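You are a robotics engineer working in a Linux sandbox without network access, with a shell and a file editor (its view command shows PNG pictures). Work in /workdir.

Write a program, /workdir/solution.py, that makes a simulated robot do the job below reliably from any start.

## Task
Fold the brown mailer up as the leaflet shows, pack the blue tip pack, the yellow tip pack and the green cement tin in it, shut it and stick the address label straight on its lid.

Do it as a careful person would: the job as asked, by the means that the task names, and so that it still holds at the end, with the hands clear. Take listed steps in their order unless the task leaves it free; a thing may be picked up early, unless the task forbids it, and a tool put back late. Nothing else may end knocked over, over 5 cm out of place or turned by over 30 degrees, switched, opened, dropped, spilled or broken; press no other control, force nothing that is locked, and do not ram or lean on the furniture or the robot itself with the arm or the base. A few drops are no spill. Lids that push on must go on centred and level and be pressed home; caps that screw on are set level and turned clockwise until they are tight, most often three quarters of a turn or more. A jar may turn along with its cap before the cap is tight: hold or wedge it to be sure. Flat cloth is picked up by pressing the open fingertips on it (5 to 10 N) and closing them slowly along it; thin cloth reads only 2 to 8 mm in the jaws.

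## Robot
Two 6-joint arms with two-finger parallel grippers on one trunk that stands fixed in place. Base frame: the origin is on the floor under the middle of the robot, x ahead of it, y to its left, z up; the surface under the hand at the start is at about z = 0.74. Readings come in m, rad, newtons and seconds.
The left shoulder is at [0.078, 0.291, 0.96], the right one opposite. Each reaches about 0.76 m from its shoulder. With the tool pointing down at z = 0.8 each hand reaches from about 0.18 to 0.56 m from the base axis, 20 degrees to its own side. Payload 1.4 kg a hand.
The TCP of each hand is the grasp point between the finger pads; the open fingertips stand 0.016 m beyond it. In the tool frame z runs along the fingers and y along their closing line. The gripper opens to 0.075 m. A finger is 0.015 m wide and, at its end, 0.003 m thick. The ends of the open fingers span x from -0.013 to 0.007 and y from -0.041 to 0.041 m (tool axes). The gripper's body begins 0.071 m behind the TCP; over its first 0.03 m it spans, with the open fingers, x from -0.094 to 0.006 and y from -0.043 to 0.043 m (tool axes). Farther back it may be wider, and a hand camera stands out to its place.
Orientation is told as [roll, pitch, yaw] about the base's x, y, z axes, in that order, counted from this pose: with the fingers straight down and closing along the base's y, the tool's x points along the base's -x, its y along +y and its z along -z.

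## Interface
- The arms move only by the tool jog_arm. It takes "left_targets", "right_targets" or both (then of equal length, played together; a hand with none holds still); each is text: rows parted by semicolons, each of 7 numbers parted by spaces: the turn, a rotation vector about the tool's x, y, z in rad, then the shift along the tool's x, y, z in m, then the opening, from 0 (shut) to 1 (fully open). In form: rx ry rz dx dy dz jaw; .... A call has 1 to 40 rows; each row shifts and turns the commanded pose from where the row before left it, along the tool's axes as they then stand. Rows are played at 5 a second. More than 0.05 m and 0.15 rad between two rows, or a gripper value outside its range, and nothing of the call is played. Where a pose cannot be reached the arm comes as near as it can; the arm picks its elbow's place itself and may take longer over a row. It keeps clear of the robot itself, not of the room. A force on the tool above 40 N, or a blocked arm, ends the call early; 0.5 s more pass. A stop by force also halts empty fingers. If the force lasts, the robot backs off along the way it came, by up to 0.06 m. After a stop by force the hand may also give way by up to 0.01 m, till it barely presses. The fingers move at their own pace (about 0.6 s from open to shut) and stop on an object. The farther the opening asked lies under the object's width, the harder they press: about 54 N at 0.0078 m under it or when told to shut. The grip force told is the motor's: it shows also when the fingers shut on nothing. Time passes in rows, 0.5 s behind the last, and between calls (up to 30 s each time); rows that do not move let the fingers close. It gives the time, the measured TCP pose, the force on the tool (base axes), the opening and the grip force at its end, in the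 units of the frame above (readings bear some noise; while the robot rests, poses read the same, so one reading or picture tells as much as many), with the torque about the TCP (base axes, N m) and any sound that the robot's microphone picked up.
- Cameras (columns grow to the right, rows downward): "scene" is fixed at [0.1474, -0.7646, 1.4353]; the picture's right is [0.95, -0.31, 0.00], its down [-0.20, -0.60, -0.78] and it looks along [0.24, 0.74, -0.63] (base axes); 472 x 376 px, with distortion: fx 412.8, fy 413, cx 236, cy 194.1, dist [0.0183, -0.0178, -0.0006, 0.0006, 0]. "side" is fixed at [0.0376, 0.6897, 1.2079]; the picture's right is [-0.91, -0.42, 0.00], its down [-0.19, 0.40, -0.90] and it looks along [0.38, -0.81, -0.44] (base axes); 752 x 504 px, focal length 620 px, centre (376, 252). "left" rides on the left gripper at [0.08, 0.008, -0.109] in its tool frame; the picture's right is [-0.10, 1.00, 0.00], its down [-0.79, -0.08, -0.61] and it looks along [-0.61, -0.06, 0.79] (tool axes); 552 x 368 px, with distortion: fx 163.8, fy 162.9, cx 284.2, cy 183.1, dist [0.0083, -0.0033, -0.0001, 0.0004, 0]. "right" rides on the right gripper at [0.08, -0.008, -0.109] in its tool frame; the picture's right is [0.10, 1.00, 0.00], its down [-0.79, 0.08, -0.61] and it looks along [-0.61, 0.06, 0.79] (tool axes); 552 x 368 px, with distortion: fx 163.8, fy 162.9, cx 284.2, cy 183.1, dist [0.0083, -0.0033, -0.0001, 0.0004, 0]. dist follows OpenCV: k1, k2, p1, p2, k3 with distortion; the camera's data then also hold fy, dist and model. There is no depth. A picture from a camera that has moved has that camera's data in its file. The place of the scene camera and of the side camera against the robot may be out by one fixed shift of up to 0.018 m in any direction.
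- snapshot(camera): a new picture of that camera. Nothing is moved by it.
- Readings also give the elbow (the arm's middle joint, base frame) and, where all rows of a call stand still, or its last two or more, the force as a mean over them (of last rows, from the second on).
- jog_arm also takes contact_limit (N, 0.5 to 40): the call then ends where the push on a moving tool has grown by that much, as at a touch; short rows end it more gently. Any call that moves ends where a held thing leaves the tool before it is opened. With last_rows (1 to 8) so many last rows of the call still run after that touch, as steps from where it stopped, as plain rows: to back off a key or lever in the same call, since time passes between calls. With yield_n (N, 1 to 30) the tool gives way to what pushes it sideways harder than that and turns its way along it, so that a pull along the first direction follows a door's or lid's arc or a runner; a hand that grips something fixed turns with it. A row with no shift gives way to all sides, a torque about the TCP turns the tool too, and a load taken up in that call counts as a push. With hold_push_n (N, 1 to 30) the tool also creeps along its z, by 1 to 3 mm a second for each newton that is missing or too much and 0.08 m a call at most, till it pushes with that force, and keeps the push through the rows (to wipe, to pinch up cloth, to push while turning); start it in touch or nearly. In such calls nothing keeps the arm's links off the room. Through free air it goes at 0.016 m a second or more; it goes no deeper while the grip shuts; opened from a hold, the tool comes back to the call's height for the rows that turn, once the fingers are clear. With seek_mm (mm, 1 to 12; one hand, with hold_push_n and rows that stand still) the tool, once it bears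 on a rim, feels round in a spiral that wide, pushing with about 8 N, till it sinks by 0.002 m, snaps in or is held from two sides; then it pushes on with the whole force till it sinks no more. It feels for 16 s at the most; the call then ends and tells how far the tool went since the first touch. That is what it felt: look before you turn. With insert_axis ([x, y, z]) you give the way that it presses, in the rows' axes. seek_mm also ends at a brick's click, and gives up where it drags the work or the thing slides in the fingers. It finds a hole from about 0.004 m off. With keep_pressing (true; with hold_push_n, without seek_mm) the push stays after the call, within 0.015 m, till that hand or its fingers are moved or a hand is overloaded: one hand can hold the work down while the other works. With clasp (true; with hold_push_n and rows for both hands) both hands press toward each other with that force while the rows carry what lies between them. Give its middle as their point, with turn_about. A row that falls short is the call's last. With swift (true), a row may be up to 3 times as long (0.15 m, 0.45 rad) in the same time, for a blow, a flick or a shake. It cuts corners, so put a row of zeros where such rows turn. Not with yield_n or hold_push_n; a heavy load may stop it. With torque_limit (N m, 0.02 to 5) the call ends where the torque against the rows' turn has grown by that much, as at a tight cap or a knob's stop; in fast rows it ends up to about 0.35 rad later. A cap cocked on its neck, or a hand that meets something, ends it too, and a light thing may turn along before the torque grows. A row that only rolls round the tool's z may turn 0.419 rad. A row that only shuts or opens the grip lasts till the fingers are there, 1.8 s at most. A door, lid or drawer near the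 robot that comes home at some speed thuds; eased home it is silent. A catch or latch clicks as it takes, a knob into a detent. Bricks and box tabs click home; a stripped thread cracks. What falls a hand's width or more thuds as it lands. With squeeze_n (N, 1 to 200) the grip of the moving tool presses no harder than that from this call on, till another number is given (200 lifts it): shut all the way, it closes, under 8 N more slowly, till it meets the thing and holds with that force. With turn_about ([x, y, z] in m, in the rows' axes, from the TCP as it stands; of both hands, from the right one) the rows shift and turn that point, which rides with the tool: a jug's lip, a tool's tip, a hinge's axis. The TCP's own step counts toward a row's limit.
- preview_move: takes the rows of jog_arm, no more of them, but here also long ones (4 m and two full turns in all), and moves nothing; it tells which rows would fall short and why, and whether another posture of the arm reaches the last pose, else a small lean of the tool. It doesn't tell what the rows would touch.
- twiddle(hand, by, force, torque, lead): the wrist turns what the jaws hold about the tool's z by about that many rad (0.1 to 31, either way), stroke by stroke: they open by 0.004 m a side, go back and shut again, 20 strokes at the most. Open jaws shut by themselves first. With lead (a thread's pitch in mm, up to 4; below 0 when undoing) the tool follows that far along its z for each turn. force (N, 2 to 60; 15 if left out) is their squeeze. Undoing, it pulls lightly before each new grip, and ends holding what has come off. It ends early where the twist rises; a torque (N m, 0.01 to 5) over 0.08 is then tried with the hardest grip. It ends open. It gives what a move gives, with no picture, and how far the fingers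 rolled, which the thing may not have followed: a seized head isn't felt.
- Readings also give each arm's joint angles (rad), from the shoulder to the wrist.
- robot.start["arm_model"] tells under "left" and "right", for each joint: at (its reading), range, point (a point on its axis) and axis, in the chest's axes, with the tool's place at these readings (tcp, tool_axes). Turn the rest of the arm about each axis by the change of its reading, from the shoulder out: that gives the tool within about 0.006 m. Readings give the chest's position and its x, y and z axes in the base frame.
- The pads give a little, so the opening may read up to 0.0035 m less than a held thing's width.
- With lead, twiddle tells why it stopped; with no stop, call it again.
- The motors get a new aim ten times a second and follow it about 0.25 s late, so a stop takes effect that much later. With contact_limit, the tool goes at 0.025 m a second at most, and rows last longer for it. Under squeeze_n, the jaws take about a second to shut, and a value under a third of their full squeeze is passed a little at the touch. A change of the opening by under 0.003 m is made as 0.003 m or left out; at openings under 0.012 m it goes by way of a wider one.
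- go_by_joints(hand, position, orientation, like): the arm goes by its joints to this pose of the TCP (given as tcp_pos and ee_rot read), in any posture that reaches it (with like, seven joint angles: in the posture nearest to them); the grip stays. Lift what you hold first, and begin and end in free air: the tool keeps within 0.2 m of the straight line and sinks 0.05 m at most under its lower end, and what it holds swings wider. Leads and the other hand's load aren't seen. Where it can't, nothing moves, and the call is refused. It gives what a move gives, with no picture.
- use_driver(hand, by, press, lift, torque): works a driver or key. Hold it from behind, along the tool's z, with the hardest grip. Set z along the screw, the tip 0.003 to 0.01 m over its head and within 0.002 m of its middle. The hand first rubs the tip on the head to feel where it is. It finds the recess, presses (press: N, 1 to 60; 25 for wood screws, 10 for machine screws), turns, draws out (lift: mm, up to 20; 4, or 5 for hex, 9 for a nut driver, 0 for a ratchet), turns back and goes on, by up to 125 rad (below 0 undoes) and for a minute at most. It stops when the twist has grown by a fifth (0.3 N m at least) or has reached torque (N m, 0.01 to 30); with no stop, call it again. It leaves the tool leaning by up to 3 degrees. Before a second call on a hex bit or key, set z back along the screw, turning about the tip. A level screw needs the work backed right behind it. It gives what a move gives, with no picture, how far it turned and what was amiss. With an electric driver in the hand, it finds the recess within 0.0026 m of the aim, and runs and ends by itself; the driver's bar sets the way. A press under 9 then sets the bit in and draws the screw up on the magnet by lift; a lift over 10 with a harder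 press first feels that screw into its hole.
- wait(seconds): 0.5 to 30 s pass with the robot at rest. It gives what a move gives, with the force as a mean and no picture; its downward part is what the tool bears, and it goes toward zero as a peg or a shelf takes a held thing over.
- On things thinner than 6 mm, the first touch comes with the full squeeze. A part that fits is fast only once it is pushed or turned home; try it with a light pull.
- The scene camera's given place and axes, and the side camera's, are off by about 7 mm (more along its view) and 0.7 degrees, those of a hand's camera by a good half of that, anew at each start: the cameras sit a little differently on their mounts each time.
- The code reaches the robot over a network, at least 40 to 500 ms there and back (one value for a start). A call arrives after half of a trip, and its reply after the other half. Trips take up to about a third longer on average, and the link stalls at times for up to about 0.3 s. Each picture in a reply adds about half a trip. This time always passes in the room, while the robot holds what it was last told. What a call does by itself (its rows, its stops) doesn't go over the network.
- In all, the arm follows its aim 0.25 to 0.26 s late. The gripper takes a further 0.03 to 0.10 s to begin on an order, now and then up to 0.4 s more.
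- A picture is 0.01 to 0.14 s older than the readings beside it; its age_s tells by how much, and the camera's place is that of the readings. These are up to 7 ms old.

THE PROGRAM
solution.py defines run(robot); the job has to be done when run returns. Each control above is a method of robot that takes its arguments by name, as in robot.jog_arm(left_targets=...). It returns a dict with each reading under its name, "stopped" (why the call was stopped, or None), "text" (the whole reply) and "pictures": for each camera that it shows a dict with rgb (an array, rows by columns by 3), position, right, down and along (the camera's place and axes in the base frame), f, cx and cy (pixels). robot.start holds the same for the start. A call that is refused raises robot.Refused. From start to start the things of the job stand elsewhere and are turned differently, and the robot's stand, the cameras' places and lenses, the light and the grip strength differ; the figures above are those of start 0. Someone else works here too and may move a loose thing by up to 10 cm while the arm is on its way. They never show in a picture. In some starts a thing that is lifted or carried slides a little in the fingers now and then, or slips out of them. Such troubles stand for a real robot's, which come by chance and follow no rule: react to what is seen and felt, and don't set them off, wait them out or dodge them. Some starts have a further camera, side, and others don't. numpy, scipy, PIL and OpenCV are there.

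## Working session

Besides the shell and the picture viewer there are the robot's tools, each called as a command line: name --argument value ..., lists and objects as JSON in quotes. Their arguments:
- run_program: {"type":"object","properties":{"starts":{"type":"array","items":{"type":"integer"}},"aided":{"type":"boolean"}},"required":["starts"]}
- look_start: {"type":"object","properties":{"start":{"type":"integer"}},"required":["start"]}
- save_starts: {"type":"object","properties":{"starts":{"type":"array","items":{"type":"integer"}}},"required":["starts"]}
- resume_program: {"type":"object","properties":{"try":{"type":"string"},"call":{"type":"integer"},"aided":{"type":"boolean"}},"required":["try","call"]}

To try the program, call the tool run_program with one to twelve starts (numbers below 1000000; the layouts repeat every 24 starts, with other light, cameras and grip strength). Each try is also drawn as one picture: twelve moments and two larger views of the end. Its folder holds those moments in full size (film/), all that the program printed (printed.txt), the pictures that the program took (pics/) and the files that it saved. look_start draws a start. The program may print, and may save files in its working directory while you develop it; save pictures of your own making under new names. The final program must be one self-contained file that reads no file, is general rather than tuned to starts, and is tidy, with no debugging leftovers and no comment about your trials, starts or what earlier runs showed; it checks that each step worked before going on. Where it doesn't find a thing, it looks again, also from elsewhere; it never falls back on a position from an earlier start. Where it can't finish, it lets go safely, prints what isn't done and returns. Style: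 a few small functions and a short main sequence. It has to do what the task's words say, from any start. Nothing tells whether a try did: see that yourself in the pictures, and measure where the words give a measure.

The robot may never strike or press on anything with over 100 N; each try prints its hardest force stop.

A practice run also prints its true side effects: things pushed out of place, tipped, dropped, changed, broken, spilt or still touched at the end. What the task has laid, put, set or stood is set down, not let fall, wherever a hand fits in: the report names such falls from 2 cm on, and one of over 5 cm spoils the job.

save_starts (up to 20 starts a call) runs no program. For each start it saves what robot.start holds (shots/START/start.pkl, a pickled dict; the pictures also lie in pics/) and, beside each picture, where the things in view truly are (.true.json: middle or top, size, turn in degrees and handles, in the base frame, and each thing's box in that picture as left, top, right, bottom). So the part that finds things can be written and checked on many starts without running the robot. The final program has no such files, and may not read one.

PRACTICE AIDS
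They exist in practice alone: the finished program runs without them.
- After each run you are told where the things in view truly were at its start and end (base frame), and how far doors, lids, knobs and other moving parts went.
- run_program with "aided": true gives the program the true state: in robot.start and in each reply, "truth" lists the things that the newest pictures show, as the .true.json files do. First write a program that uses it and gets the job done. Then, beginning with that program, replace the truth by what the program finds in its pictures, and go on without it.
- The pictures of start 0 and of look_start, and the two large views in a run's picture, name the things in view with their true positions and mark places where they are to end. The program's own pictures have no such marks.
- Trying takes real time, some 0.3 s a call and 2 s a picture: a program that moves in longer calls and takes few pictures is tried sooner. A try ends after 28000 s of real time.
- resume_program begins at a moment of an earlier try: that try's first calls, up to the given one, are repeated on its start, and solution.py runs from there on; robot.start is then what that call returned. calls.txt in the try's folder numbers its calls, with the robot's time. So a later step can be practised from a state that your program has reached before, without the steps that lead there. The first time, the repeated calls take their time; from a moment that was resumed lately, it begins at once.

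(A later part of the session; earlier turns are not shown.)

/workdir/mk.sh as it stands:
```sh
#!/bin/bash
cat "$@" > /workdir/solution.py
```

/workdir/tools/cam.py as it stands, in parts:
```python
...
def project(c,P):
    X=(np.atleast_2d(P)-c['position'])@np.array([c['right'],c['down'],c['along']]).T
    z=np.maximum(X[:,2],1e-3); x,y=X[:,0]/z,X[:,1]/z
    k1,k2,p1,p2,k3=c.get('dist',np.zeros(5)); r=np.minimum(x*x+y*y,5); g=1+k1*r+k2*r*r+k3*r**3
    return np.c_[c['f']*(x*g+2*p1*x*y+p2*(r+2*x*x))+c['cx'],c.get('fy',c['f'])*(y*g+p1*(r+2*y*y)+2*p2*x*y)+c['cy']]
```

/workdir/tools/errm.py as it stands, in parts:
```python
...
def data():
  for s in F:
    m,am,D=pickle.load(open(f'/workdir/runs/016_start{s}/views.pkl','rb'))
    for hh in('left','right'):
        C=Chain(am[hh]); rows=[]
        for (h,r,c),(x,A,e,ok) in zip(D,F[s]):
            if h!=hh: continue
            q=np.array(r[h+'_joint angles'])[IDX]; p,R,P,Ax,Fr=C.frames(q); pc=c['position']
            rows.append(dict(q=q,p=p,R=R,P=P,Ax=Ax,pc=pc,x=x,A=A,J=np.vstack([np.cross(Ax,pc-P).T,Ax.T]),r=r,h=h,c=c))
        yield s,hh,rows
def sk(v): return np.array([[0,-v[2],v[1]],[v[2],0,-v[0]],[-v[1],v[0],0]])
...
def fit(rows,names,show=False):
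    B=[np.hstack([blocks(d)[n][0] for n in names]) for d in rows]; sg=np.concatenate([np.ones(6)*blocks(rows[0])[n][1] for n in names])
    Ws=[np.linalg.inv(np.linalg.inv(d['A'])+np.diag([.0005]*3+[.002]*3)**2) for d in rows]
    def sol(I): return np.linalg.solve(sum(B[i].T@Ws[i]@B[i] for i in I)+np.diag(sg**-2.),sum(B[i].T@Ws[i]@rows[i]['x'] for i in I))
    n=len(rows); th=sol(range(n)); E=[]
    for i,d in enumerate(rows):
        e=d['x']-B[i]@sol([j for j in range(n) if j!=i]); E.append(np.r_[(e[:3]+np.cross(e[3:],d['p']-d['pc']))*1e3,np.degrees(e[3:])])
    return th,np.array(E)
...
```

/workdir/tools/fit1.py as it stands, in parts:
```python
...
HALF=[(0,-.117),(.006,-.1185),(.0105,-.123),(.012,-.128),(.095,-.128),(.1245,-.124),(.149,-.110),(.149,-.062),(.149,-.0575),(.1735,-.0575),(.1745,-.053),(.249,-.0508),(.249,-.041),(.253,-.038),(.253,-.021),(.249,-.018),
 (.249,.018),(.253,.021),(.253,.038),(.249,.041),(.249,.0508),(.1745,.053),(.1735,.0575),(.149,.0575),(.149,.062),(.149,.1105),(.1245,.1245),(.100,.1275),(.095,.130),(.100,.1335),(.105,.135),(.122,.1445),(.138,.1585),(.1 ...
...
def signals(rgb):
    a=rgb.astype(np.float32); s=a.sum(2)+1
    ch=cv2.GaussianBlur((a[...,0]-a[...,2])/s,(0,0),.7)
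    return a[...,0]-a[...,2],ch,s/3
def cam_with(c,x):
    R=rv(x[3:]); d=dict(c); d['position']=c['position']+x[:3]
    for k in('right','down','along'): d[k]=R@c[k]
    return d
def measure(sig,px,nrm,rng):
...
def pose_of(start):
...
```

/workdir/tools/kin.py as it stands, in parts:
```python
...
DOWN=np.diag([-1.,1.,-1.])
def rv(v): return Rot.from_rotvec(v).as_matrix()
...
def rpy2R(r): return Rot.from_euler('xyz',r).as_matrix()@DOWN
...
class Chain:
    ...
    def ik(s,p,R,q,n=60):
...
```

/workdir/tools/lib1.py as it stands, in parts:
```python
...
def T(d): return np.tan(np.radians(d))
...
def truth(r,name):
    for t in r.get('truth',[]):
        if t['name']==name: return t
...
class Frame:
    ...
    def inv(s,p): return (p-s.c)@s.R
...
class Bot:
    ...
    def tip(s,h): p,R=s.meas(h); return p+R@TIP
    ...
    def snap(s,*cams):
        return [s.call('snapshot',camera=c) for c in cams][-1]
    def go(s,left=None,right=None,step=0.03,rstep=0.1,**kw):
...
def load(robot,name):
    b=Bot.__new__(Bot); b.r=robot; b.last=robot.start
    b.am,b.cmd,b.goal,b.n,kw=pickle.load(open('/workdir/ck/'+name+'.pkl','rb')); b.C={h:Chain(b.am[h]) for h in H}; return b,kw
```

```bash
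cd /workdir/tools; cat > errm3.py <<'E'
import errm
from errm import *
DD=list(data())
for s,h,rows in DD[5:]+DD[1:2]:
    print(s,h)
    for d in sorted(rows,key=lambda d:d['q'][0]):
        x=d['x']; print('q',d['q'],'p',d['p'],'dp',(x[:3]+np.cross(x[3:],d['p']-d['pc']))*1e3,'dr',np.degrees(x[3:]),'w',round(d['r'][h+'_width'],2))
E
python3 errm3.py
```

```text
20 right
q [0.23 0.37 1.94 1.03 1.63 0.84] p [ 0.31 -0.22  0.85] dp [ 4.39 -6.19 -5.75] dr [-0.1 -2.5 -0.2] w 0.07
q [ 0.39  0.73  1.43  0.85  1.59 -0.22] p [ 0.46 -0.15  0.83] dp [ 5.23 -0.37 -1.76] dr [ 0.25 -2.18 -0.2 ] w 0.07
q [0.44 0.98 1.1  1.26 1.51 1.16] p [ 0.42 -0.08  0.81] dp [ 0.63 -1.47 -7.64] dr [-0.59 -2.98  0.18] w 0.0
q [ 0.44  1.11  0.71  1.16  1.61 -0.1 ] p [ 0.52 -0.1   0.83] dp [ 4.83 -0.98 -2.45] dr [ 0.59 -2.12 -0.1 ] w 0.0
q [ 0.44  0.2   1.77  0.62  1.74 -0.36] p [ 0.45 -0.17  0.95] dp [ 4.34 -0.51  5.18] dr [ 0.8  -1.87 -0.21] w 0.0
q [0.62 0.71 0.99 1.33 1.5  0.54] p [ 0.39 -0.02  0.95] dp [ 5.19 -3.87 -3.36] dr [ 0.68 -2.19 -0.28] w 0.07
q [0.7  1.01 0.9  1.18 1.58 0.1 ] p [0.41 0.   0.83] dp [ 4.39  3.07 -4.53] dr [-0.09 -2.35 -0.65] w 0.0
q [0.73 0.39 1.56 1.05 1.62 0.77] p [ 0.32 -0.03  0.93] dp [ 3.17  3.2  -2.93] dr [ 0.14 -2.32 -0.27] w 0.0
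q [ 0.75  0.5   1.83  0.66  1.61 -0.1 ] p [ 0.33 -0.06  0.82] dp [ 5.13  3.18 -1.93] dr [ 0.81 -2.23 -0.38] w 0.07
q [0.76 0.87 1.03 1.19 1.55 0.13] p [0.37 0.01 0.86] dp [ 3.89  4.5  -4.48] dr [-0.01 -2.5  -0.73] w 0.07
q [ 0.76 -0.31  2.24  0.79  1.43 -1.33] p [ 0.28 -0.12  0.95] dp [-0.35 12.38  4.39] dr [ 0.49 -1.82  0.03] w 0.07
q [ 0.81  0.49  1.87  0.39  1.75 -0.59] p [ 0.38 -0.04  0.83] dp [3.04 4.57 1.3 ] dr [ 1.03 -2.01 -0.72] w 0.0
q [ 0.86  0.72  0.94  1.37  1.5  -0.1 ] p [0.33 0.03 0.95] dp [ 2.97  8.79 -3.79] dr [ 0.12 -2.26 -0.97] w 0.0
q [ 0.89  0.91  0.89  0.9   1.71 -0.82] p [0.45 0.1  0.9 ] dp [-1.95 10.87 -1.39] dr [ 0.81 -2.1  -0.48] w 0.07
q [ 0.98  0.41  1.57  1.36  1.63 -1.04] p [ 0.27 -0.07  0.93] dp [ 1.78 13.01 -4.1 ] dr [ 0.87 -1.6   0.27] w 0.0
q [ 1.12  0.24  2.01  0.6   1.66 -0.89] p [ 0.26 -0.    0.87] dp [-2.43 13.27 -1.52] dr [ 0.91 -1.75 -0.24] w 0.07
11 right
q [0.29 0.44 1.52 0.98 1.53 0.89] p [ 0.43 -0.15  0.92] dp [ 2.06 -6.01 -4.17] dr [-1.46  0.99 -0.98] w 0.0
q [0.39 0.39 1.47 0.85 1.48 0.12] p [ 0.45 -0.12  0.96] dp [-0.33 -3.43 -4.76] dr [-1.61  0.75 -1.73] w 0.0
q [0.4  0.06 1.88 0.81 1.57 0.7 ] p [ 0.37 -0.14  0.96] dp [ 3.36 -6.81 -5.49] dr [-1.48  0.72 -1.64] w 0.0
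q [0.47 0.49 1.83 0.41 1.7  1.31] p [ 0.45 -0.08  0.84] dp [ 2.48 -4.88 -3.72] dr [-1.36  0.7  -1.04] w 0.07
q [0.5  0.32 1.72 0.65 1.92 1.57] p [ 0.47 -0.09  0.93] dp [ 2.35 -7.62 -3.65] dr [-1.1   0.39 -1.52] w 0.0
q [0.56 0.81 1.24 1.32 1.48 1.12] p [ 0.36 -0.05  0.86] dp [ 7.15 -1.31 -6.51] dr [-3.2  -0.36 -0.87] w 0.07
q [0.64 0.41 1.78 0.89 1.57 0.84] p [ 0.32 -0.07  0.87] dp [ 6.06 -7.69 -4.2 ] dr [-2.48 -0.09 -1.23] w 0.07
q [ 0.67  0.33  1.52  1.28  1.57 -0.1 ] p [ 0.31 -0.11  0.96] dp [ 2.57 -6.9  -4.97] dr [-2.17 -0.74 -1.13] w 0.07
q [0.69 0.65 1.24 1.28 1.57 1.51] p [0.36 0.   0.91] dp [ 6.35 -1.77 -7.34] dr [-3.22 -0.46 -1.22] w 0.07
q [ 0.7   0.86  1.01  1.16  1.58 -1.16] p [ 0.46 -0.02  0.88] dp [-2.11 -0.74 -3.61] dr [-2.72 -0.72 -1.1 ] w 0.0
q [0.7  0.95 0.62 1.29 1.51 0.87] p [0.43 0.07 0.94] dp [ 4.55 -1.58 -5.98] dr [-2.92  0.4  -1.64] w 0.07
q [0.77 0.65 1.62 0.75 1.65 0.25] p [ 0.34 -0.03  0.82] dp [ 3.86 -5.89 -2.49] dr [-2.07 -0.49 -1.23] w 0.07
q [ 0.79  0.88  1.08  0.74  1.54 -0.96] p [0.47 0.07 0.86] dp [-1.33 -2.85 -7.42] dr [-1.98 -0.41 -1.84] w 0.0
q [ 0.79  0.19  1.84  0.75  1.35 -0.97] p [ 0.32 -0.03  0.93] dp [ 0.44 -4.43 -4.96] dr [-2.51 -0.3  -1.33] w 0.0
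q [ 0.84  0.88  1.33  1.1   1.67 -0.87] p [ 0.36 -0.05  0.8 ] dp [ 2.83 -6.45 -2.  ] dr [-1.92 -1.62 -0.36] w 0.07
q [0.92 0.79 0.91 1.07 1.64 1.07] p [0.36 0.13 0.94] dp [ 6.64 -0.42 -9.23] dr [-3.13 -0.23 -2.03] w 0.0
```

```bash
cd /workdir/tools; cat > g1.py <<'E'
from fit1 import *
np.set_printoptions(precision=4,suppress=True,linewidth=200)
ims=[]
for s in range(24):
    st=pickle.load(open(f'../shots/{s}/start.pkl','rb'))
    for h in('left','right'):
        c=st['pictures'][h]; R=rpy2R(st[h+'_ee_rot']); p=np.array(st[h+'_tcp_pos'])
        if s<3: print(h,(c['position']-p)@R,c['right']@R,c['along']@R,c['f'],c['cx'],c['cy'],c['rgb'].shape,st[h+'_width'])
        if s in(1,2,11) :
            im=cv2.resize(np.clip((c['rgb'][...,::-1]/255.)**.6*255,0,255).astype('u1'),None,fx=3,fy=3,interpolation=cv2.INTER_CUBIC)
            for sg in(1,-1):
                for x in[(.006,.0375,.016),(.006,.0405,.016),(-.006,.0375,.016),(-.0385,.0375,-.022),(-.056,.0375,-.034),(.006,.045,-.011),(.006,.0635,-.052),(.006,.0375,-.052)]:
                    q=(project(c,p+R@(np.array(x)*[1,sg,1]))[0]+.5)*3-.5; cv2.circle(im,tuple(np.round(q).astype(int)),2,(0,0,255),-1)
            ims.append(im[400:850,400:1300])
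cv2.imwrite('../v/a.png',np.vstack([np.hstack(ims[i:i+2]) for i in(0,2,4)]))
E
python3 g1.py
```

```text
left [ 0.0808  0.0074 -0.1078] [-0.0944  0.9956 -0.0006] [-0.6096 -0.0574  0.7907] 163.8 284.2 183.1 (368, 552, 3) 0.075
right [ 0.08   -0.009  -0.1106] [ 0.1002  0.995  -0.0001] [-0.6089  0.0614  0.7909] 163.8 284.2 183.1 (368, 552, 3) 0.075
left [ 0.0803  0.0083 -0.1083] [-0.0969  0.9953 -0.0017] [-0.6085 -0.058   0.7916] 163.8 284.2 183.1 (368, 552, 3) 0.075
right [ 0.0812 -0.008  -0.1102] [ 0.0987  0.9951 -0.0021] [-0.6092  0.0621  0.7906] 163.8 284.2 183.1 (368, 552, 3) 0.075
left [ 0.08    0.0074 -0.1079] [-0.0993  0.9951  0.0013] [-0.6093 -0.0618  0.7905] 163.8 284.2 183.1 (368, 552, 3) 0.075
right [ 0.0786 -0.0081 -0.1103] [0.0962 0.9953 0.0007] [-0.6097  0.0584  0.7905] 163.8 284.2 183.1 (368, 552, 3) 0.075
```

View /workdir/v/a.png

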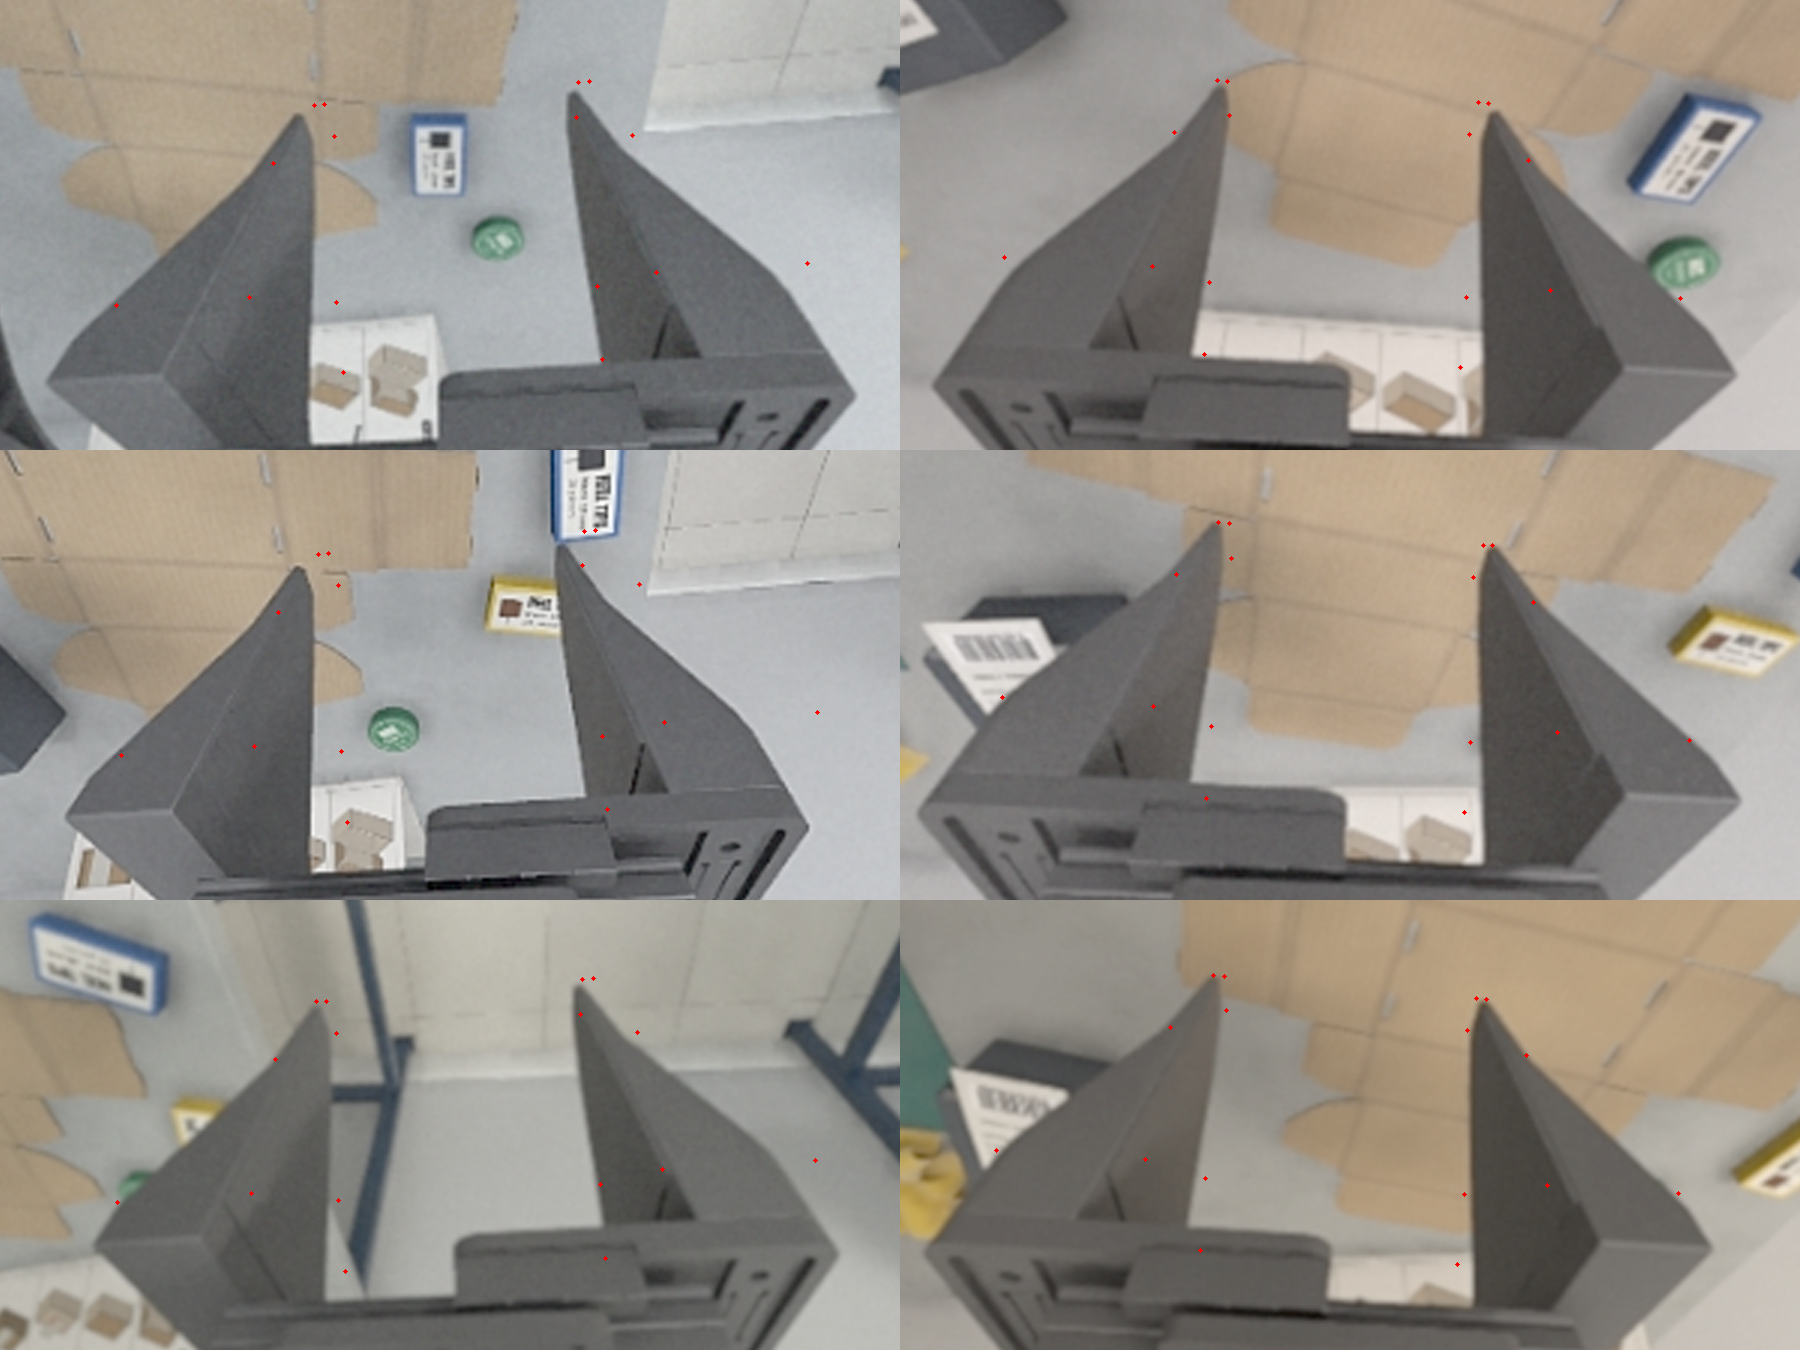

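```bash
cd /workdir/tools; cat > g2.py <<'E'
from fit1 import *
np.set_printoptions(precision=2,suppress=True,linewidth=200)
OUT=np.array([(.006,.0405,.016),(.006,.0418,.008),(.006,.0432,0),(.006,.045,-.011),(.006,.049,-.021),(.006,.0535,-.031),(.006,.058,-.041)])
INN=np.array([(.006,.0375,.016),(-.006,.0375,.016),(-.0125,.0375,.008),(-.0195,.0375,0),(-.029,.0375,-.011),(-.0385,.0375,-.022)])
def segs(OUT,INN):
    L=np.vstack([OUT[::-1],INN]); P=[];Tn=[];S=[];I=[]
    for sg in(1,-1):
        for i,(a,b) in enumerate(zip(L,L[1:])):
            for t in ((.5,) if i==len(OUT)-1 else (.2,.5,.8)): P.append((a+(b-a)*t)*[1,sg,1]); Tn.append((b-a)*[1,sg,1]); S.append(sg); I.append(i)
    return np.array(P),np.array(Tn),np.array(S),np.array(I)
def dark_edge(v,px,m,rng):
    t=np.arange(-rng-3,rng+3.01,.25); q=px[:,None]+m[:,None]*t[None,:,None]
    V=map_coordinates(v,[q[...,1],q[...,0]],order=1); k=8; i=np.arange(k,len(t)-k)
    g=np.where(V[:,i-k]<85,V[:,i+2]-V[:,i-2],0)*np.exp(-.5*(t[i]/rng)**2*.5); j=g.argmax(1)+k; n=np.arange(len(px))
    lo,hi=V[n,j-6],V[n,j+6]; w=np.clip((V[n[:,None],j[:,None]+np.arange(-6,7)]-lo[:,None])/(hi-lo+1e-6)[:,None],0,1)
    return t[j]+(6.5-w.sum(1))*.25,hi-lo>25
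def local(c,p,R): return dict(c,position=(c['position']-p)@R,right=c['right']@R,down=c['down']@R,along=c['along']@R)
def fit_mount(c,P,Tn,S):
    v=c['rgb'].astype('f4').mean(2); x=np.zeros(3)
    for rng in(12,8,4,2,2):
        pr=lambda y,Q=P:project(dict(c,position=c['position']+y),Q)
        px=pr(x); tg=pr(x,P+Tn*.01)-px; m=np.c_[-tg[:,1],tg[:,0]]*S[:,None]; m/=np.linalg.norm(m,axis=1)[:,None]
        d,ok=dark_edge(v,px,m,rng); J=np.array([((pr(x+e*1e-5)-px)*m).sum(1)/1e-5 for e in np.eye(3)]).T; dx=np.zeros(3)
        for _ in range(5):
            r=d-J@dx; w=ok/(1+(r/(rng/4))**2); dx=np.linalg.solve(J.T@(J*w[:,None])+np.eye(3)*1e4,J.T@(w*d))
        x=x+dx
    return x,np.where(ok,d-J@dx,np.nan)
if __name__=='__main__':
    C=[]
    for s in range(24):
        st=pickle.load(open(f'../shots/{s}/start.pkl','rb'))
        for h in('left','right'): C.append(local(st['pictures'][h],np.array(st[h+'_tcp_pos']),rpy2R(st[h+'_ee_rot'])))
    P,Tn,S,I=segs(OUT,INN); X,E=zip(*[fit_mount(c,P,Tn,S) for c in C]); X=np.array(X)*1e3; E=np.array(E)
    for k in(0,1):
        print(X[k::2].mean(0),X[k::2].std(0)); G=np.array([c['position'] for c in C[k::2]])*1e3; print(' given',G.mean(0),G.std(0),'true',(G+X[k::2]).mean(0),(G+X[k::2]).std(0))
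        print(np.nanmedian(E[k::2],0).reshape(2,-1))
    print(np.nanmedian(abs(E-np.nanmedian(E,0))))
E
python3 g2.py
```

```text
[-0.03  0.8   1.14] [2.8  3.08 3.76]
 given [  80.02    7.83 -107.94] [0.61 0.54 0.21] true [  79.98    8.63 -106.79] [2.98 3.06 3.79]
[[-0.19 -0.02  0.01  0.16  0.26  0.3   0.32  0.25  0.16 -0.   -0.11 -0.16 -0.17 -0.18 -0.21 -0.29 -0.32 -0.36  0.25  0.31  0.25  0.17 -0.01 -0.04  0.06  0.03  0.02  0.02 -0.23 -0.43 -0.69 -0.96
  -1.18 -1.41]
 [-0.3  -0.28 -0.11 -0.    0.07  0.2   0.25  0.16  0.09 -0.03 -0.11 -0.1  -0.13 -0.15 -0.09 -0.15 -0.2  -0.16  0.24  0.2   0.18  0.16 -0.09 -0.06  0.    0.08  0.05 -0.05 -0.15 -0.38 -0.53 -0.8
  -0.99 -1.26]]
[-0.08 -0.26  2.08] [3.24 2.55 4.49]
 given [  79.95   -7.7  -110.45] [0.78 1.01 0.19] true [  79.86   -7.96 -108.37] [3.19 2.24 4.52]
[[-0.21 -0.15 -0.01  0.05  0.11  0.22  0.25  0.21  0.11 -0.04 -0.13 -0.18 -0.21 -0.16 -0.2  -0.3  -0.26 -0.33  0.16  0.25  0.19  0.13 -0.11 -0.03 -0.02  0.04  0.08  0.02 -0.17 -0.34 -0.5  -0.7
  -0.91 -1.06]
 [-0.32 -0.18 -0.06  0.04  0.13  0.28  0.26  0.17  0.17 -0.02 -0.04 -0.1  -0.15 -0.15 -0.18 -0.17 -0.19 -0.29  0.47  0.09  0.13  0.12 -0.01 -0.01  0.1   0.05  0.16  0.1  -0.14 -0.39 -0.58 -0.92
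  -1.14 -1.39]]
0.10270638152570044
```

```bash
cd /workdir/tools; sed -i 's/,(-.029,.0375,-.011),(-.0385,.0375,-.022)\])/,(-.0287,.0375,-.011)])/' g2.py; cat > errm4.py <<'E'
import errm,g2
from errm import *
DD=list(data()); old=errm.blocks; P,Tn,S,I=g2.segs(g2.OUT,g2.INN)
for s,h,rows in DD:
    X=np.array([g2.fit_mount(g2.local(d['c'],d['p'],d['R']),P,Tn,S)[0] for d in rows if d['r'][h+'_width']>.07]); x=np.median(X,0)
    print(s,h,x*1e3,X.std(0)*1e3,fit(rows,['off','cam'])[0][6:9]*1e3); prev=None
    for d in rows:
        d['x']=d['x']-np.r_[d['R']@x,0,0,0]
        d['dir']=np.zeros(6) if prev is None else np.tanh((d['q']-prev)/.02); prev=d['q']
        d['dn']=np.tanh(np.linalg.solve(np.vstack([np.cross(d['Ax'],d['p']-d['P']).T,d['Ax'].T]),[0,0,-.04,0,0,0])/.02)
        d['dir2']=np.where(abs(d['dn'])>.7,d['dn'],d['dir'])
def blocks(d):
    b=old(d); b['bl']=(d['J']*d['dir2'],.01); b['cam']=(b['cam'][0],[.0007]*3+[.006]*3); b['base']=(b['base'][0],[.01]*3+[.02]*3)
    b['shift']=(b['base'][0],[.01]*3+[1e-5]*3)
    for i in range(1,6):
        b['l%d'%i]=(np.block([[np.eye(3),-sk(d['pc']-d['P'][i])],[np.zeros((3,3)),np.eye(3)]])@np.kron(np.eye(2),d['Fr'][i-1][0]),[.002]*3+[.01]*3)
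    b['sin']=(d['J']*np.sin(d['q']),.02); b['cos']=(d['J']*np.cos(d['q']),.02)
    return b
errm.blocks=blocks
if __name__=='__main__':
  for names in ('off cam','off cam shift','off cam base','off cam shift bl','off cam shift lin','off cam shift grav','off cam base bl grav lin','off cam base l1 l2 l3 l4 l5','off cam base sin cos'):
    E=np.vstack([fit(r,names.split())[1] for s,h,r in DD]); print(names,1.48*np.median(abs(E),0))
  for s,h,r in DD:
    th,E=fit(r,['off','cam','base']); print(s,h,np.degrees(th[:6]),th[12:15]*1e3,np.degrees(th[15:]))
    if s==20 and h=='right':
      for d,e in zip(r,E): print(d['q'],e)
E
sed -i "s/r=r,h=h,c=c))/r=r,h=h,c=c,Fr=Fr))/" errm.py; python3 errm4.py
```

```text
11 left [ 1.35  1.59 -0.75] [0.59 0.63 0.36] [0.54 2.38 2.04]
11 right [-1.94  0.68  4.36] [0.7  0.61 0.49] [-2.46  2.04 -3.08]
10 left [-3.92 -5.47  2.51] [0.39 0.27 0.28] [-3.74 -5.38 -0.06]
10 right [3.26 1.34 3.01] [0.71 1.05 0.68] [ 4.52  2.67 -3.91]
20 left [-3.52 -0.55 -1.16] [0.55 0.4  0.43] [-2.93  1.92 -0.2 ]
20 right [-4.03 -3.78  6.23] [0.53 0.88 0.41] [-0.6  -4.22 -2.16]
off cam [2.09 2.93 1.63 0.62 0.29 0.31]
off cam shift [1.88 2.8  1.32 0.55 0.21 0.31]
off cam base [1.88 2.73 1.37 0.46 0.21 0.31]
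off cam shift bl [1.62 3.02 1.45 0.6  0.21 0.3 ]
off cam shift lin [1.69 3.25 1.54 0.57 0.25 0.36]
off cam shift grav [1.59 3.31 1.18 0.52 0.23 0.31]
off cam base bl grav lin [1.51 3.17 1.45 0.43 0.23 0.32]
off cam base l1 l2 l3 l4 l5 [1.43 2.71 1.24 0.42 0.22 0.39]
off cam base sin cos [1.97 3.16 1.33 0.45 0.25 0.35]
11 left [-0.31  1.64 -0.64  3.14 -1.23  0.44] [11.58  3.44  0.33] [-0.21 -1.02  0.14]
11 right [0.36 0.96 0.96 0.5  1.27 1.88] [ 7.37 -1.69 -2.17] [ 0.2  -1.4   0.16]
10 left [ 0.33  1.28  0.57  0.75  1.68 -0.59] [ 4.84 -1.8  -0.49] [-0.51 -1.23 -0.15]
10 right [-0.1   0.72 -1.02 -0.14 -1.68  0.88] [-4.17 -5.46 -5.45] [ 0.21 -0.83 -0.05]
20 left [ 0.3   0.3   0.46  0.1   0.77 -0.72] [ 0.31  0.55 -3.21] [-0.3  -0.82 -0.13]
20 right [ 0.08  1.48 -0.73 -1.73  0.68  0.49] [-8.67 -1.11  0.84] [ 0.02 -0.92  0.03]
[ 0.86  0.72  0.94  1.37  1.5  -0.1 ] [ 0.19  1.73  1.   -0.64 -0.1  -0.62]
[ 0.76 -0.31  2.24  0.79  1.43 -1.33] [-0.2   2.87 -0.91 -0.04 -0.15  0.47]
[ 0.44  0.2   1.77  0.62  1.74 -0.36] [-1.47 -3.17 -0.19  0.41  0.47  0.22]
[0.62 0.71 0.99 1.33 1.5  0.54] [ 2.   -5.48  1.05  0.52  0.3   0.15]
[0.44 0.98 1.1  1.26 1.51 1.16] [ 0.5   3.33 -2.34 -0.29 -0.93  0.39]
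[0.23 0.37 1.94 1.03 1.63 0.84] [ 3.89 -0.85 -2.    0.61 -0.1  -0.13]
[ 0.81  0.49  1.87  0.39  1.75 -0.59] [-0.84 -3.64 -0.22  0.27 -0.02 -0.38]
[ 0.75  0.5   1.83  0.66  1.61 -0.1 ] [-0.   -1.81  0.26  0.23  0.05 -0.01]
[ 0.98  0.41  1.57  1.36  1.63 -1.04] [4.01 3.64 1.46 0.19 0.27 0.57]
[ 0.39  0.73  1.43  0.85  1.59 -0.22] [-0.67 -1.05  0.22  0.17  0.2   0.18]
[0.7  1.01 0.9  1.18 1.58 0.1 ] [ 0.59  0.68  0.58 -0.61  0.04 -0.35]
[ 0.89  0.91  0.89  0.9   1.71 -0.82] [-3.05  2.78 -2.37 -0.09 -0.3  -0.08]
[ 0.44  1.11  0.71  1.16  1.61 -0.1 ] [-0.03 -1.88  0.06  0.47  0.3   0.3 ]
[ 1.12  0.24  2.01  0.6   1.66 -0.89] [-1.29  2.15 -1.71 -0.13 -0.11  0.14]
[0.73 0.39 1.56 1.05 1.62 0.77] [-0.23  1.97 -0.13 -0.16  0.2   0.15]
[0.76 0.87 1.03 1.19 1.55 0.13] [ 0.19  1.14  0.95 -0.59 -0.15 -0.43]
```

```bash
cd /workdir/tools; cat > ba.py <<'E'
from fit1 import *
np.set_printoptions(precision=4,suppress=True,linewidth=200)
F=pickle.load(open('/workdir/ck/fits.pkl','rb')); H0=np.array(HALF); Hh=H0.copy(); n=len(H0)
# samples as (segment, t, side)
S=[]
for i in range(n-1):
    L=np.linalg.norm(H0[i+1]-H0[i])
    if L<.007: continue
    k=max(1,int((L-.005)/.004))
    S+=[(i,(.0025+(L-.005)*(j+.5)/k)/L,sg) for j in range(k) for sg in(1,-1)]
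I,Tt,Sg=[np.array(a) for a in zip(*S)]
V=[]
for s in F:
    m,am,D=pickle.load(open(f'/workdir/runs/016_start{s}/views.pkl','rb')); c0,yaw=pose_of(s)
    for (h,r,c),f in zip(D,F[s]): V.append([c,signals(c['rgb']),c0,rv([0,0,yaw]),f[0].copy()])
b=np.zeros(3)
for it in range(5):
    A=np.zeros((2*n+3,2*n+3)); g=np.zeros(2*n+3); back=[]; RR=[]
    p=(Hh[I]*(1-Tt)[:,None]+Hh[I+1]*Tt[:,None]); t=Hh[I+1]-Hh[I]; t/=np.linalg.norm(t,axis=1)[:,None]; nn=np.c_[t[:,1],-t[:,0]]; M=np.c_[Sg,0*Sg+1]
    for c,sig,c0,R,x in V:
        P=np.c_[p*M,0*Sg]@R.T+[*c0,.743]; N=np.c_[nn*M,0*Sg]@R.T; cc=cam_with(c,x); px=project(cc,P)
        dn=(project(cc,P+N*1e-4)-px)/1e-4; tg=project(cc,P+np.cross([0,0,1],N)*1e-4)-px
        m=np.c_[tg[:,1],-tg[:,0]]; m*=np.sign((m*dn).sum(1))[:,None]; m/=np.linalg.norm(m,axis=1)[:,None]+1e-12
        side=((project(cc,P-[0,0,.003])-px)*m).sum(1); B=np.c_[0*side+1,np.clip(side,0,1),np.clip(side-1,0,3)]
        d=measure(sig,px,m,3); ok=(abs(d)<9)&((P-cc['position'])@cc['along']>.03); r=(B@b-d)[ok]; w=1/(1+(r/.3)**2)/.09
        Jx=np.array([((project(cam_with(c,x+e*1e-5),P)-px)*m).sum(1)/1e-5 for e in np.eye(6)]).T[ok]
        Jh=np.zeros((len(p),n,2)); k=(dn*m).sum(1)[:,None]*nn; ar=np.arange(len(p)); Jh[ar,I]=k*(1-Tt)[:,None]; Jh[ar,I+1]=k*Tt[:,None]; Jh=np.c_[Jh.reshape(len(p),-1),B][ok]
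        Ax=Jx.T@(Jx*w[:,None])+np.eye(6); Axh=Jx.T@(Jh*w[:,None]); gx=Jx.T@(w*r); K=np.linalg.inv(Ax)
        A+=Jh.T@(Jh*w[:,None])-Axh.T@K@Axh; g+=Jh.T@(w*r)-Axh.T@K@gx; back.append((K,Axh,gx)); RR+=list(r)
    W=np.r_[np.ones(2*n)/.0005**2,1,1,1]; W[[0,2*n-2]]=1e12; dd=-np.linalg.solve(A+np.diag(W),g+W*np.r_[(Hh-H0).ravel(),b])
    Hh+=dd[:-3].reshape(-1,2); b+=dd[-3:]
    for v,(K,Axh,gx) in zip(V,back): v[4]-=K@(gx+Axh@dd)
    print(np.median(np.abs(RR)),b)
print(np.round(Hh,4).tolist()); print(np.round((Hh-H0)*1e3,1).T)
k=0
for s in F:
    for i in range(32): F[s][i]=(V[k][4],np.linalg.inv(back[k][0])/4,0,0); k+=1
pickle.dump(F,open('/workdir/ck/fits.pkl','wb'))
E
python3 ba.py; python3 errm4.py | sed -n 7,21p
```

```text
0.21114249527454376 [-0.1837  0.3005  0.1706]
0.08383751660585403 [-0.2167  0.3492  0.1785]
0.073415493066784 [-0.2224  0.3604  0.1829]
0.0714806616306305 [-0.2242  0.3645  0.1801]
0.07129421200089295 [-0.2248  0.3658  0.1798]
[[0.0, -0.117], [0.006, -0.1185], [0.0105, -0.123], [0.012, -0.13], [0.0902, -0.1299], [0.1245, -0.1251], [0.1478, -0.1119], [0.1479, -0.062], [0.149, -0.0584], [0.1735, -0.0584], [0.1746, -0.0543], [0.2498, -0.0512], [0.2498, -0.041], [0.2518, -0.038], [0.2518, -0.021], [0.2498, -0.018], [0.2498, 0.018], [0.2519, 0.021], [0.2518, 0.038], [0.2497, 0.041], [0.2497, 0.0508], [0.1745, 0.0539], [0.1735, 0.0579], [0.149, 0.0581], [0.1478, 0.062], [0.1478, 0.1116], [0.1231, 0.1257], [0.1, 0.1273], [0.095, 0.13], [0.1, 0.1335], [0.1048, 0.1354], [0.1211, 0.145], [0.137, 0.1598], [0.1515, 0.1786], [0.1515, 0.2104], [0.0894, 0.2325], [0.0876, 0.2373], [0.083, 0.239], [0.0828, 0.2885], [0.0784, 0.2978], [0.0684, 0.3065], [0.0, 0.3068]]
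[[ 0.   0.   0.   0.  -4.8  0.  -1.2 -1.1  0.   0.   0.1  0.8  0.8 -1.2 -1.2  0.8  0.8 -1.1 -1.2  0.7  0.7  0.   0.   0.  -1.2 -1.2 -1.4 -0.   0.   0.  -0.2 -0.9 -1.  -1.5 -1.5 -1.1 -1.9 -1.7 -1.9
  -1.6 -0.6  0. ]
 [ 0.   0.   0.  -2.  -1.9 -1.1 -1.9  0.  -0.9 -0.9 -1.3 -0.4  0.   0.   0.   0.   0.  -0.  -0.   0.  -0.   0.9  0.4  0.6  0.   1.1  1.2 -0.2  0.   0.   0.4  0.5  1.3  0.6  1.9  1.5 -0.7 -0.  -0.5
  -1.2  1.2  1.5]]
off cam [1.31 1.86 1.27 0.27 0.14 0.23]
off cam shift [1.15 0.98 0.99 0.23 0.12 0.21]
off cam base [1.11 0.82 0.66 0.15 0.15 0.15]
off cam shift bl [1.04 0.85 1.   0.25 0.14 0.16]
off cam shift lin [0.96 1.04 0.81 0.25 0.13 0.23]
off cam shift grav [0.87 1.03 0.81 0.2  0.12 0.21]
off cam base bl grav lin [0.65 0.6  0.31 0.11 0.09 0.13]
off cam base l1 l2 l3 l4 l5 [0.78 0.82 0.42 0.16 0.15 0.19]
off cam base sin cos [0.83 0.82 0.38 0.14 0.12 0.17]
11 left [-0.16  1.28 -0.3   3.01 -1.14  0.32] [11.49  3.31 -0.41] [-0.01 -1.06  0.07]
11 right [ 0.31  0.67 -0.04  1.37  1.53  1.94] [ 4.82 -1.08 -4.08] [-0.07 -1.03  0.14]
10 left [ 0.38  0.53  0.18  1.25  1.62 -0.43] [ 4.97 -1.57 -1.72] [ 0.15 -0.85 -0.17]
10 right [-0.31  0.44 -0.45 -0.88 -1.62  0.65] [-6.4  -3.96 -2.83] [-0.21 -0.65 -0.14]
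20 left [ 0.3   0.42  0.01  0.23  0.5  -0.31] [1.25 0.68 0.52] [ 0.21 -0.53 -0.14]
20 right [ 0.03  1.08 -0.09 -2.16  0.69  0.54] [-8.92 -1.21  0.81] [ 0.1  -0.92  0.01]
```

```bash
cd /workdir/tools; cat > errm5.py <<'E'
import io,contextlib
with contextlib.redirect_stdout(io.StringIO()): from errm4 import *
from scipy.linalg import block_diag
def run(shared,own,pr={},show=False):
    rows=[(k,d) for k,(s,h,r) in enumerate(DD) for d in r]; Bs=[];ns=6*len(shared); no=6*len(own); N=ns+no*6
    b0=blocks(rows[0][1]); sg=np.concatenate([np.ones(6)*b0[n][1]*3 for n in shared]+[np.ones(6)*pr.get(n,b0[n][1]) for n in own]*6)
    A=np.diag(sg**-2.); g=np.zeros(N); L=[]
    for k,d in rows:
        b=blocks(d); B=np.zeros((6,N))
        if ns: B[:,:ns]=np.hstack([b[n][0] for n in shared])
        B[:,ns+no*k:ns+no*(k+1)]=np.hstack([b[n][0] for n in own]); Cv=np.linalg.inv(d['A'])/2+np.diag([.0003]*3+[.001]*3)**2; W=np.linalg.inv(Cv)
        A+=B.T@W@B; g+=B.T@W@d['x']; L.append((B,W,d,Cv))
    th=np.linalg.solve(A,g); K=np.linalg.inv(A); E=[]
    nll=sum(d['x']@W@d['x']+np.linalg.slogdet(Cv)[1] for B,W,d,Cv in L)-g@th+np.linalg.slogdet(A)[1]+2*np.log(sg).sum()
    for B,W,d,Cv in L:
        e=np.linalg.solve(np.eye(6)-B@K@B.T@W,d['x']-B@th); E.append(np.r_[(e[:3]+np.cross(e[3:],d['p']-d['pc']))*1e3,np.degrees(e[3:])])
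    print(shared,own,round(nll),1.48*np.median(np.abs(E),0))
    if show:
        for i,n in enumerate(shared): print('  ',n,np.degrees(th[6*i:6*i+6]),np.degrees(np.sqrt(np.diag(K)[6*i:6*i+6])))
        for i,n in enumerate(own): print('  own',n,np.degrees(th[ns:].reshape(6,-1,6)[:,i]).round(2).tolist())
if __name__=='__main__':
  for sh,own in (('','off cam shift'),('grav','off cam shift'),('grav bl','off cam shift'),('grav bl sg','off cam shift'),('grav bl sg base','off cam shift'),('grav bl sg','off cam base'),('grav bl sg','off cam shift lin'),('grav bl sg','off cam shift grav'),('grav bl sg','off cam shift bl'),('grav bl sg lin','off cam shift')):
    run(sh.split(),own.split(),dict(grav=.002,lin=.005,bl=.002,base=[.007]*3+[.003]*3))
  run('grav bl sg'.split(),'off cam shift'.split(),show=True)
E
python3 errm5.py
```

```text
[] ['off', 'cam', 'shift'] -4560 [0.93 0.98 1.06 0.24 0.12 0.21]
['grav'] ['off', 'cam', 'shift'] -5478 [0.8  1.19 0.86 0.21 0.11 0.2 ]
['grav', 'bl'] ['off', 'cam', 'shift'] -5918 [0.69 0.88 0.86 0.21 0.12 0.15]
['grav', 'bl', 'sg'] ['off', 'cam', 'shift'] -6022 [0.69 0.83 0.82 0.2  0.11 0.14]
['grav', 'bl', 'sg', 'base'] ['off', 'cam', 'shift'] -6941 [0.51 0.68 0.35 0.08 0.07 0.1 ]
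['grav', 'bl', 'sg'] ['off', 'cam', 'base'] -6878 [0.58 0.65 0.3  0.09 0.07 0.09]
['grav', 'bl', 'sg'] ['off', 'cam', 'shift', 'lin'] -6011 [0.79 0.86 0.81 0.18 0.13 0.19]
['grav', 'bl', 'sg'] ['off', 'cam', 'shift', 'grav'] -6009 [0.71 0.86 0.82 0.2  0.12 0.14]
['grav', 'bl', 'sg'] ['off', 'cam', 'shift', 'bl'] -6004 [0.71 0.83 0.84 0.18 0.12 0.17]
['grav', 'bl', 'sg', 'lin'] ['off', 'cam', 'shift'] -5993 [0.71 0.84 0.79 0.18 0.12 0.16]
['grav', 'bl', 'sg'] ['off', 'cam', 'shift'] -6022 [0.69 0.83 0.82 0.2  0.11 0.14]
   grav [ 0.    0.06 -0.03  0.28  1.74  0.52] [1.72 0.   0.02 0.03 0.34 1.7 ]
   bl [-0.1  -0.05 -1.97 -0.37 -0.03 -0.01] [0.   0.01 0.87 0.65 0.01 0.01]
   sg [ 0.   -0.83  1.95  0.17 -0.17 -0.03] [1.72 0.65 0.97 0.02 0.05 0.18]
  own off [[-0.3, -0.05, 0.1, 2.78, -0.5, 0.14], [0.64, -0.17, 0.33, 0.84, 2.23, 2.0], [0.45, -0.04, 0.41, 0.85, 2.2, -0.7], [-0.4, -0.2, 0.2, -1.42, -1.16, 0.65], [0.42, 0.04, 0.23, -0.19, 1.03, -0.42], [0.02, -0.41, 0.69, -2.48, 1.04, 0.51]]
  own cam [[-0.03, 0.0, -0.04, -0.02, 0.29, -0.03], [-0.02, 0.05, -0.18, 0.34, 0.25, -0.36], [0.01, 0.0, 0.01, 0.07, -0.3, 0.02], [-0.06, 0.04, -0.13, 0.37, 0.04, -0.3], [0.02, 0.02, 0.03, 0.17, -0.11, -0.17], [-0.02, 0.04, -0.06, 0.06, -0.22, -0.29]]
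  own shift [[0.64, 0.1, -0.23, 0.0, -0.0, 0.0], [0.29, -0.05, -0.21, -0.0, -0.0, 0.0], [0.21, -0.19, -0.08, 0.0, -0.0, -0.0], [-0.32, -0.17, -0.15, -0.0, -0.0, -0.0], [0.04, -0.0, -0.01, 0.0, -0.0, -0.0], [-0.47, 0.01, -0.05, -0.0, -0.0, 0.0]]
```

```bash
cd /workdir
cat > exp/e10.py <<'E'
def tool(tilt,az,spin=0):
    return rv([0,0,np.radians(az)])@rv([0,-np.radians(tilt),0])@rv([0,0,np.radians(spin)])@DOWN
def run(robot):
    b=Bot(robot); m=truth(robot.start,'brown mailer'); M=Frame(m); rng=np.random.default_rng(2); D=[]; L=[]
    def log(h):
        L.append((h,b.C[h].ik(*b.cmd[h],b.q(h))[0],b.q(h),b.last[h+'_wrist_force'],b.last[h+'_ft_torque']))
    for h,o,sg in (('left','right',1),('right','left',-1)):
        b.go(**{h:[(b.tip(h)*[1,1,0]+[0,0,0.98],)],o:[(b.tip(o)*[1,1,0]+[0,0,0.98],)]})
        b.go(**{o:[(np.array([0.3,-sg*0.5,0.98]),tool(10,-sg*40),0)]})
        k=0
        while k<12:
            p=M(rng.uniform(-0.15,0.15),rng.uniform(-0.1,0.15),rng.uniform(0.04,0.15) if k>1 else 0.17)
            az=np.degrees(np.arctan2(p[1]-sg*0.3,p[0]-0.06))
            R=tool(rng.uniform(-15,35),az+rng.uniform(-40,40),rng.uniform(-70,70))
            q,e=b.C[h].ik(p-R@TIP,R,b.q(h)); cam=p+R@[0.08,0,-0.125]
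            if e>1e-3 or cam[0]<0.22 or (np.minimum(q-b.C[h].rng[:,0],b.C[h].rng[:,1]-q)<0.15).any(): continue
            if min((p+R@c)[2] for c in ([-.095,.07,-.06],[-.095,-.07,-.06],[0,.04,0],[0,-.04,0]))<0.765: continue
            j=float(k%2)
            b.go(**{h:[(b.goal[h][0]+[0,0,0.03],),(p+[0,0,0.03],R,j)]},step=.045,rstep=.14); log(h)
            b.go(**{h:[(p+rng.normal(0,.004,3),)]}); log(h)
            r=b.snap(h); k+=1; log(h)
            D.append((h,{k:v for k,v in b.last.items() if k not in('pictures','truth')},r['pictures'][h]))
    pickle.dump((m,robot.start['arm_model'],D),open('views.pkl','wb')); pickle.dump(L,open('log.pkl','wb'))
E
./mk.sh tools/kin.py tools/lib1.py exp/e10.py; python3 -c "
import pickle
m,am,D=pickle.load(open('runs/016_start11/views.pkl','rb'))
print(D[3][1]['chest axes'],D[3][1]['chest position'],D[20][1]['chest axes'])"
```

```text
[[1.0, 0.0, 0.0], [0.0, 1.0, 0.0], [0.0, 0.0, 1.0]] [0.0001, -0.0, 0.9598] [[1.0, 0.0, 0.0], [0.0, 1.0, 0.0], [0.0, 0.0, 1.0]]
```

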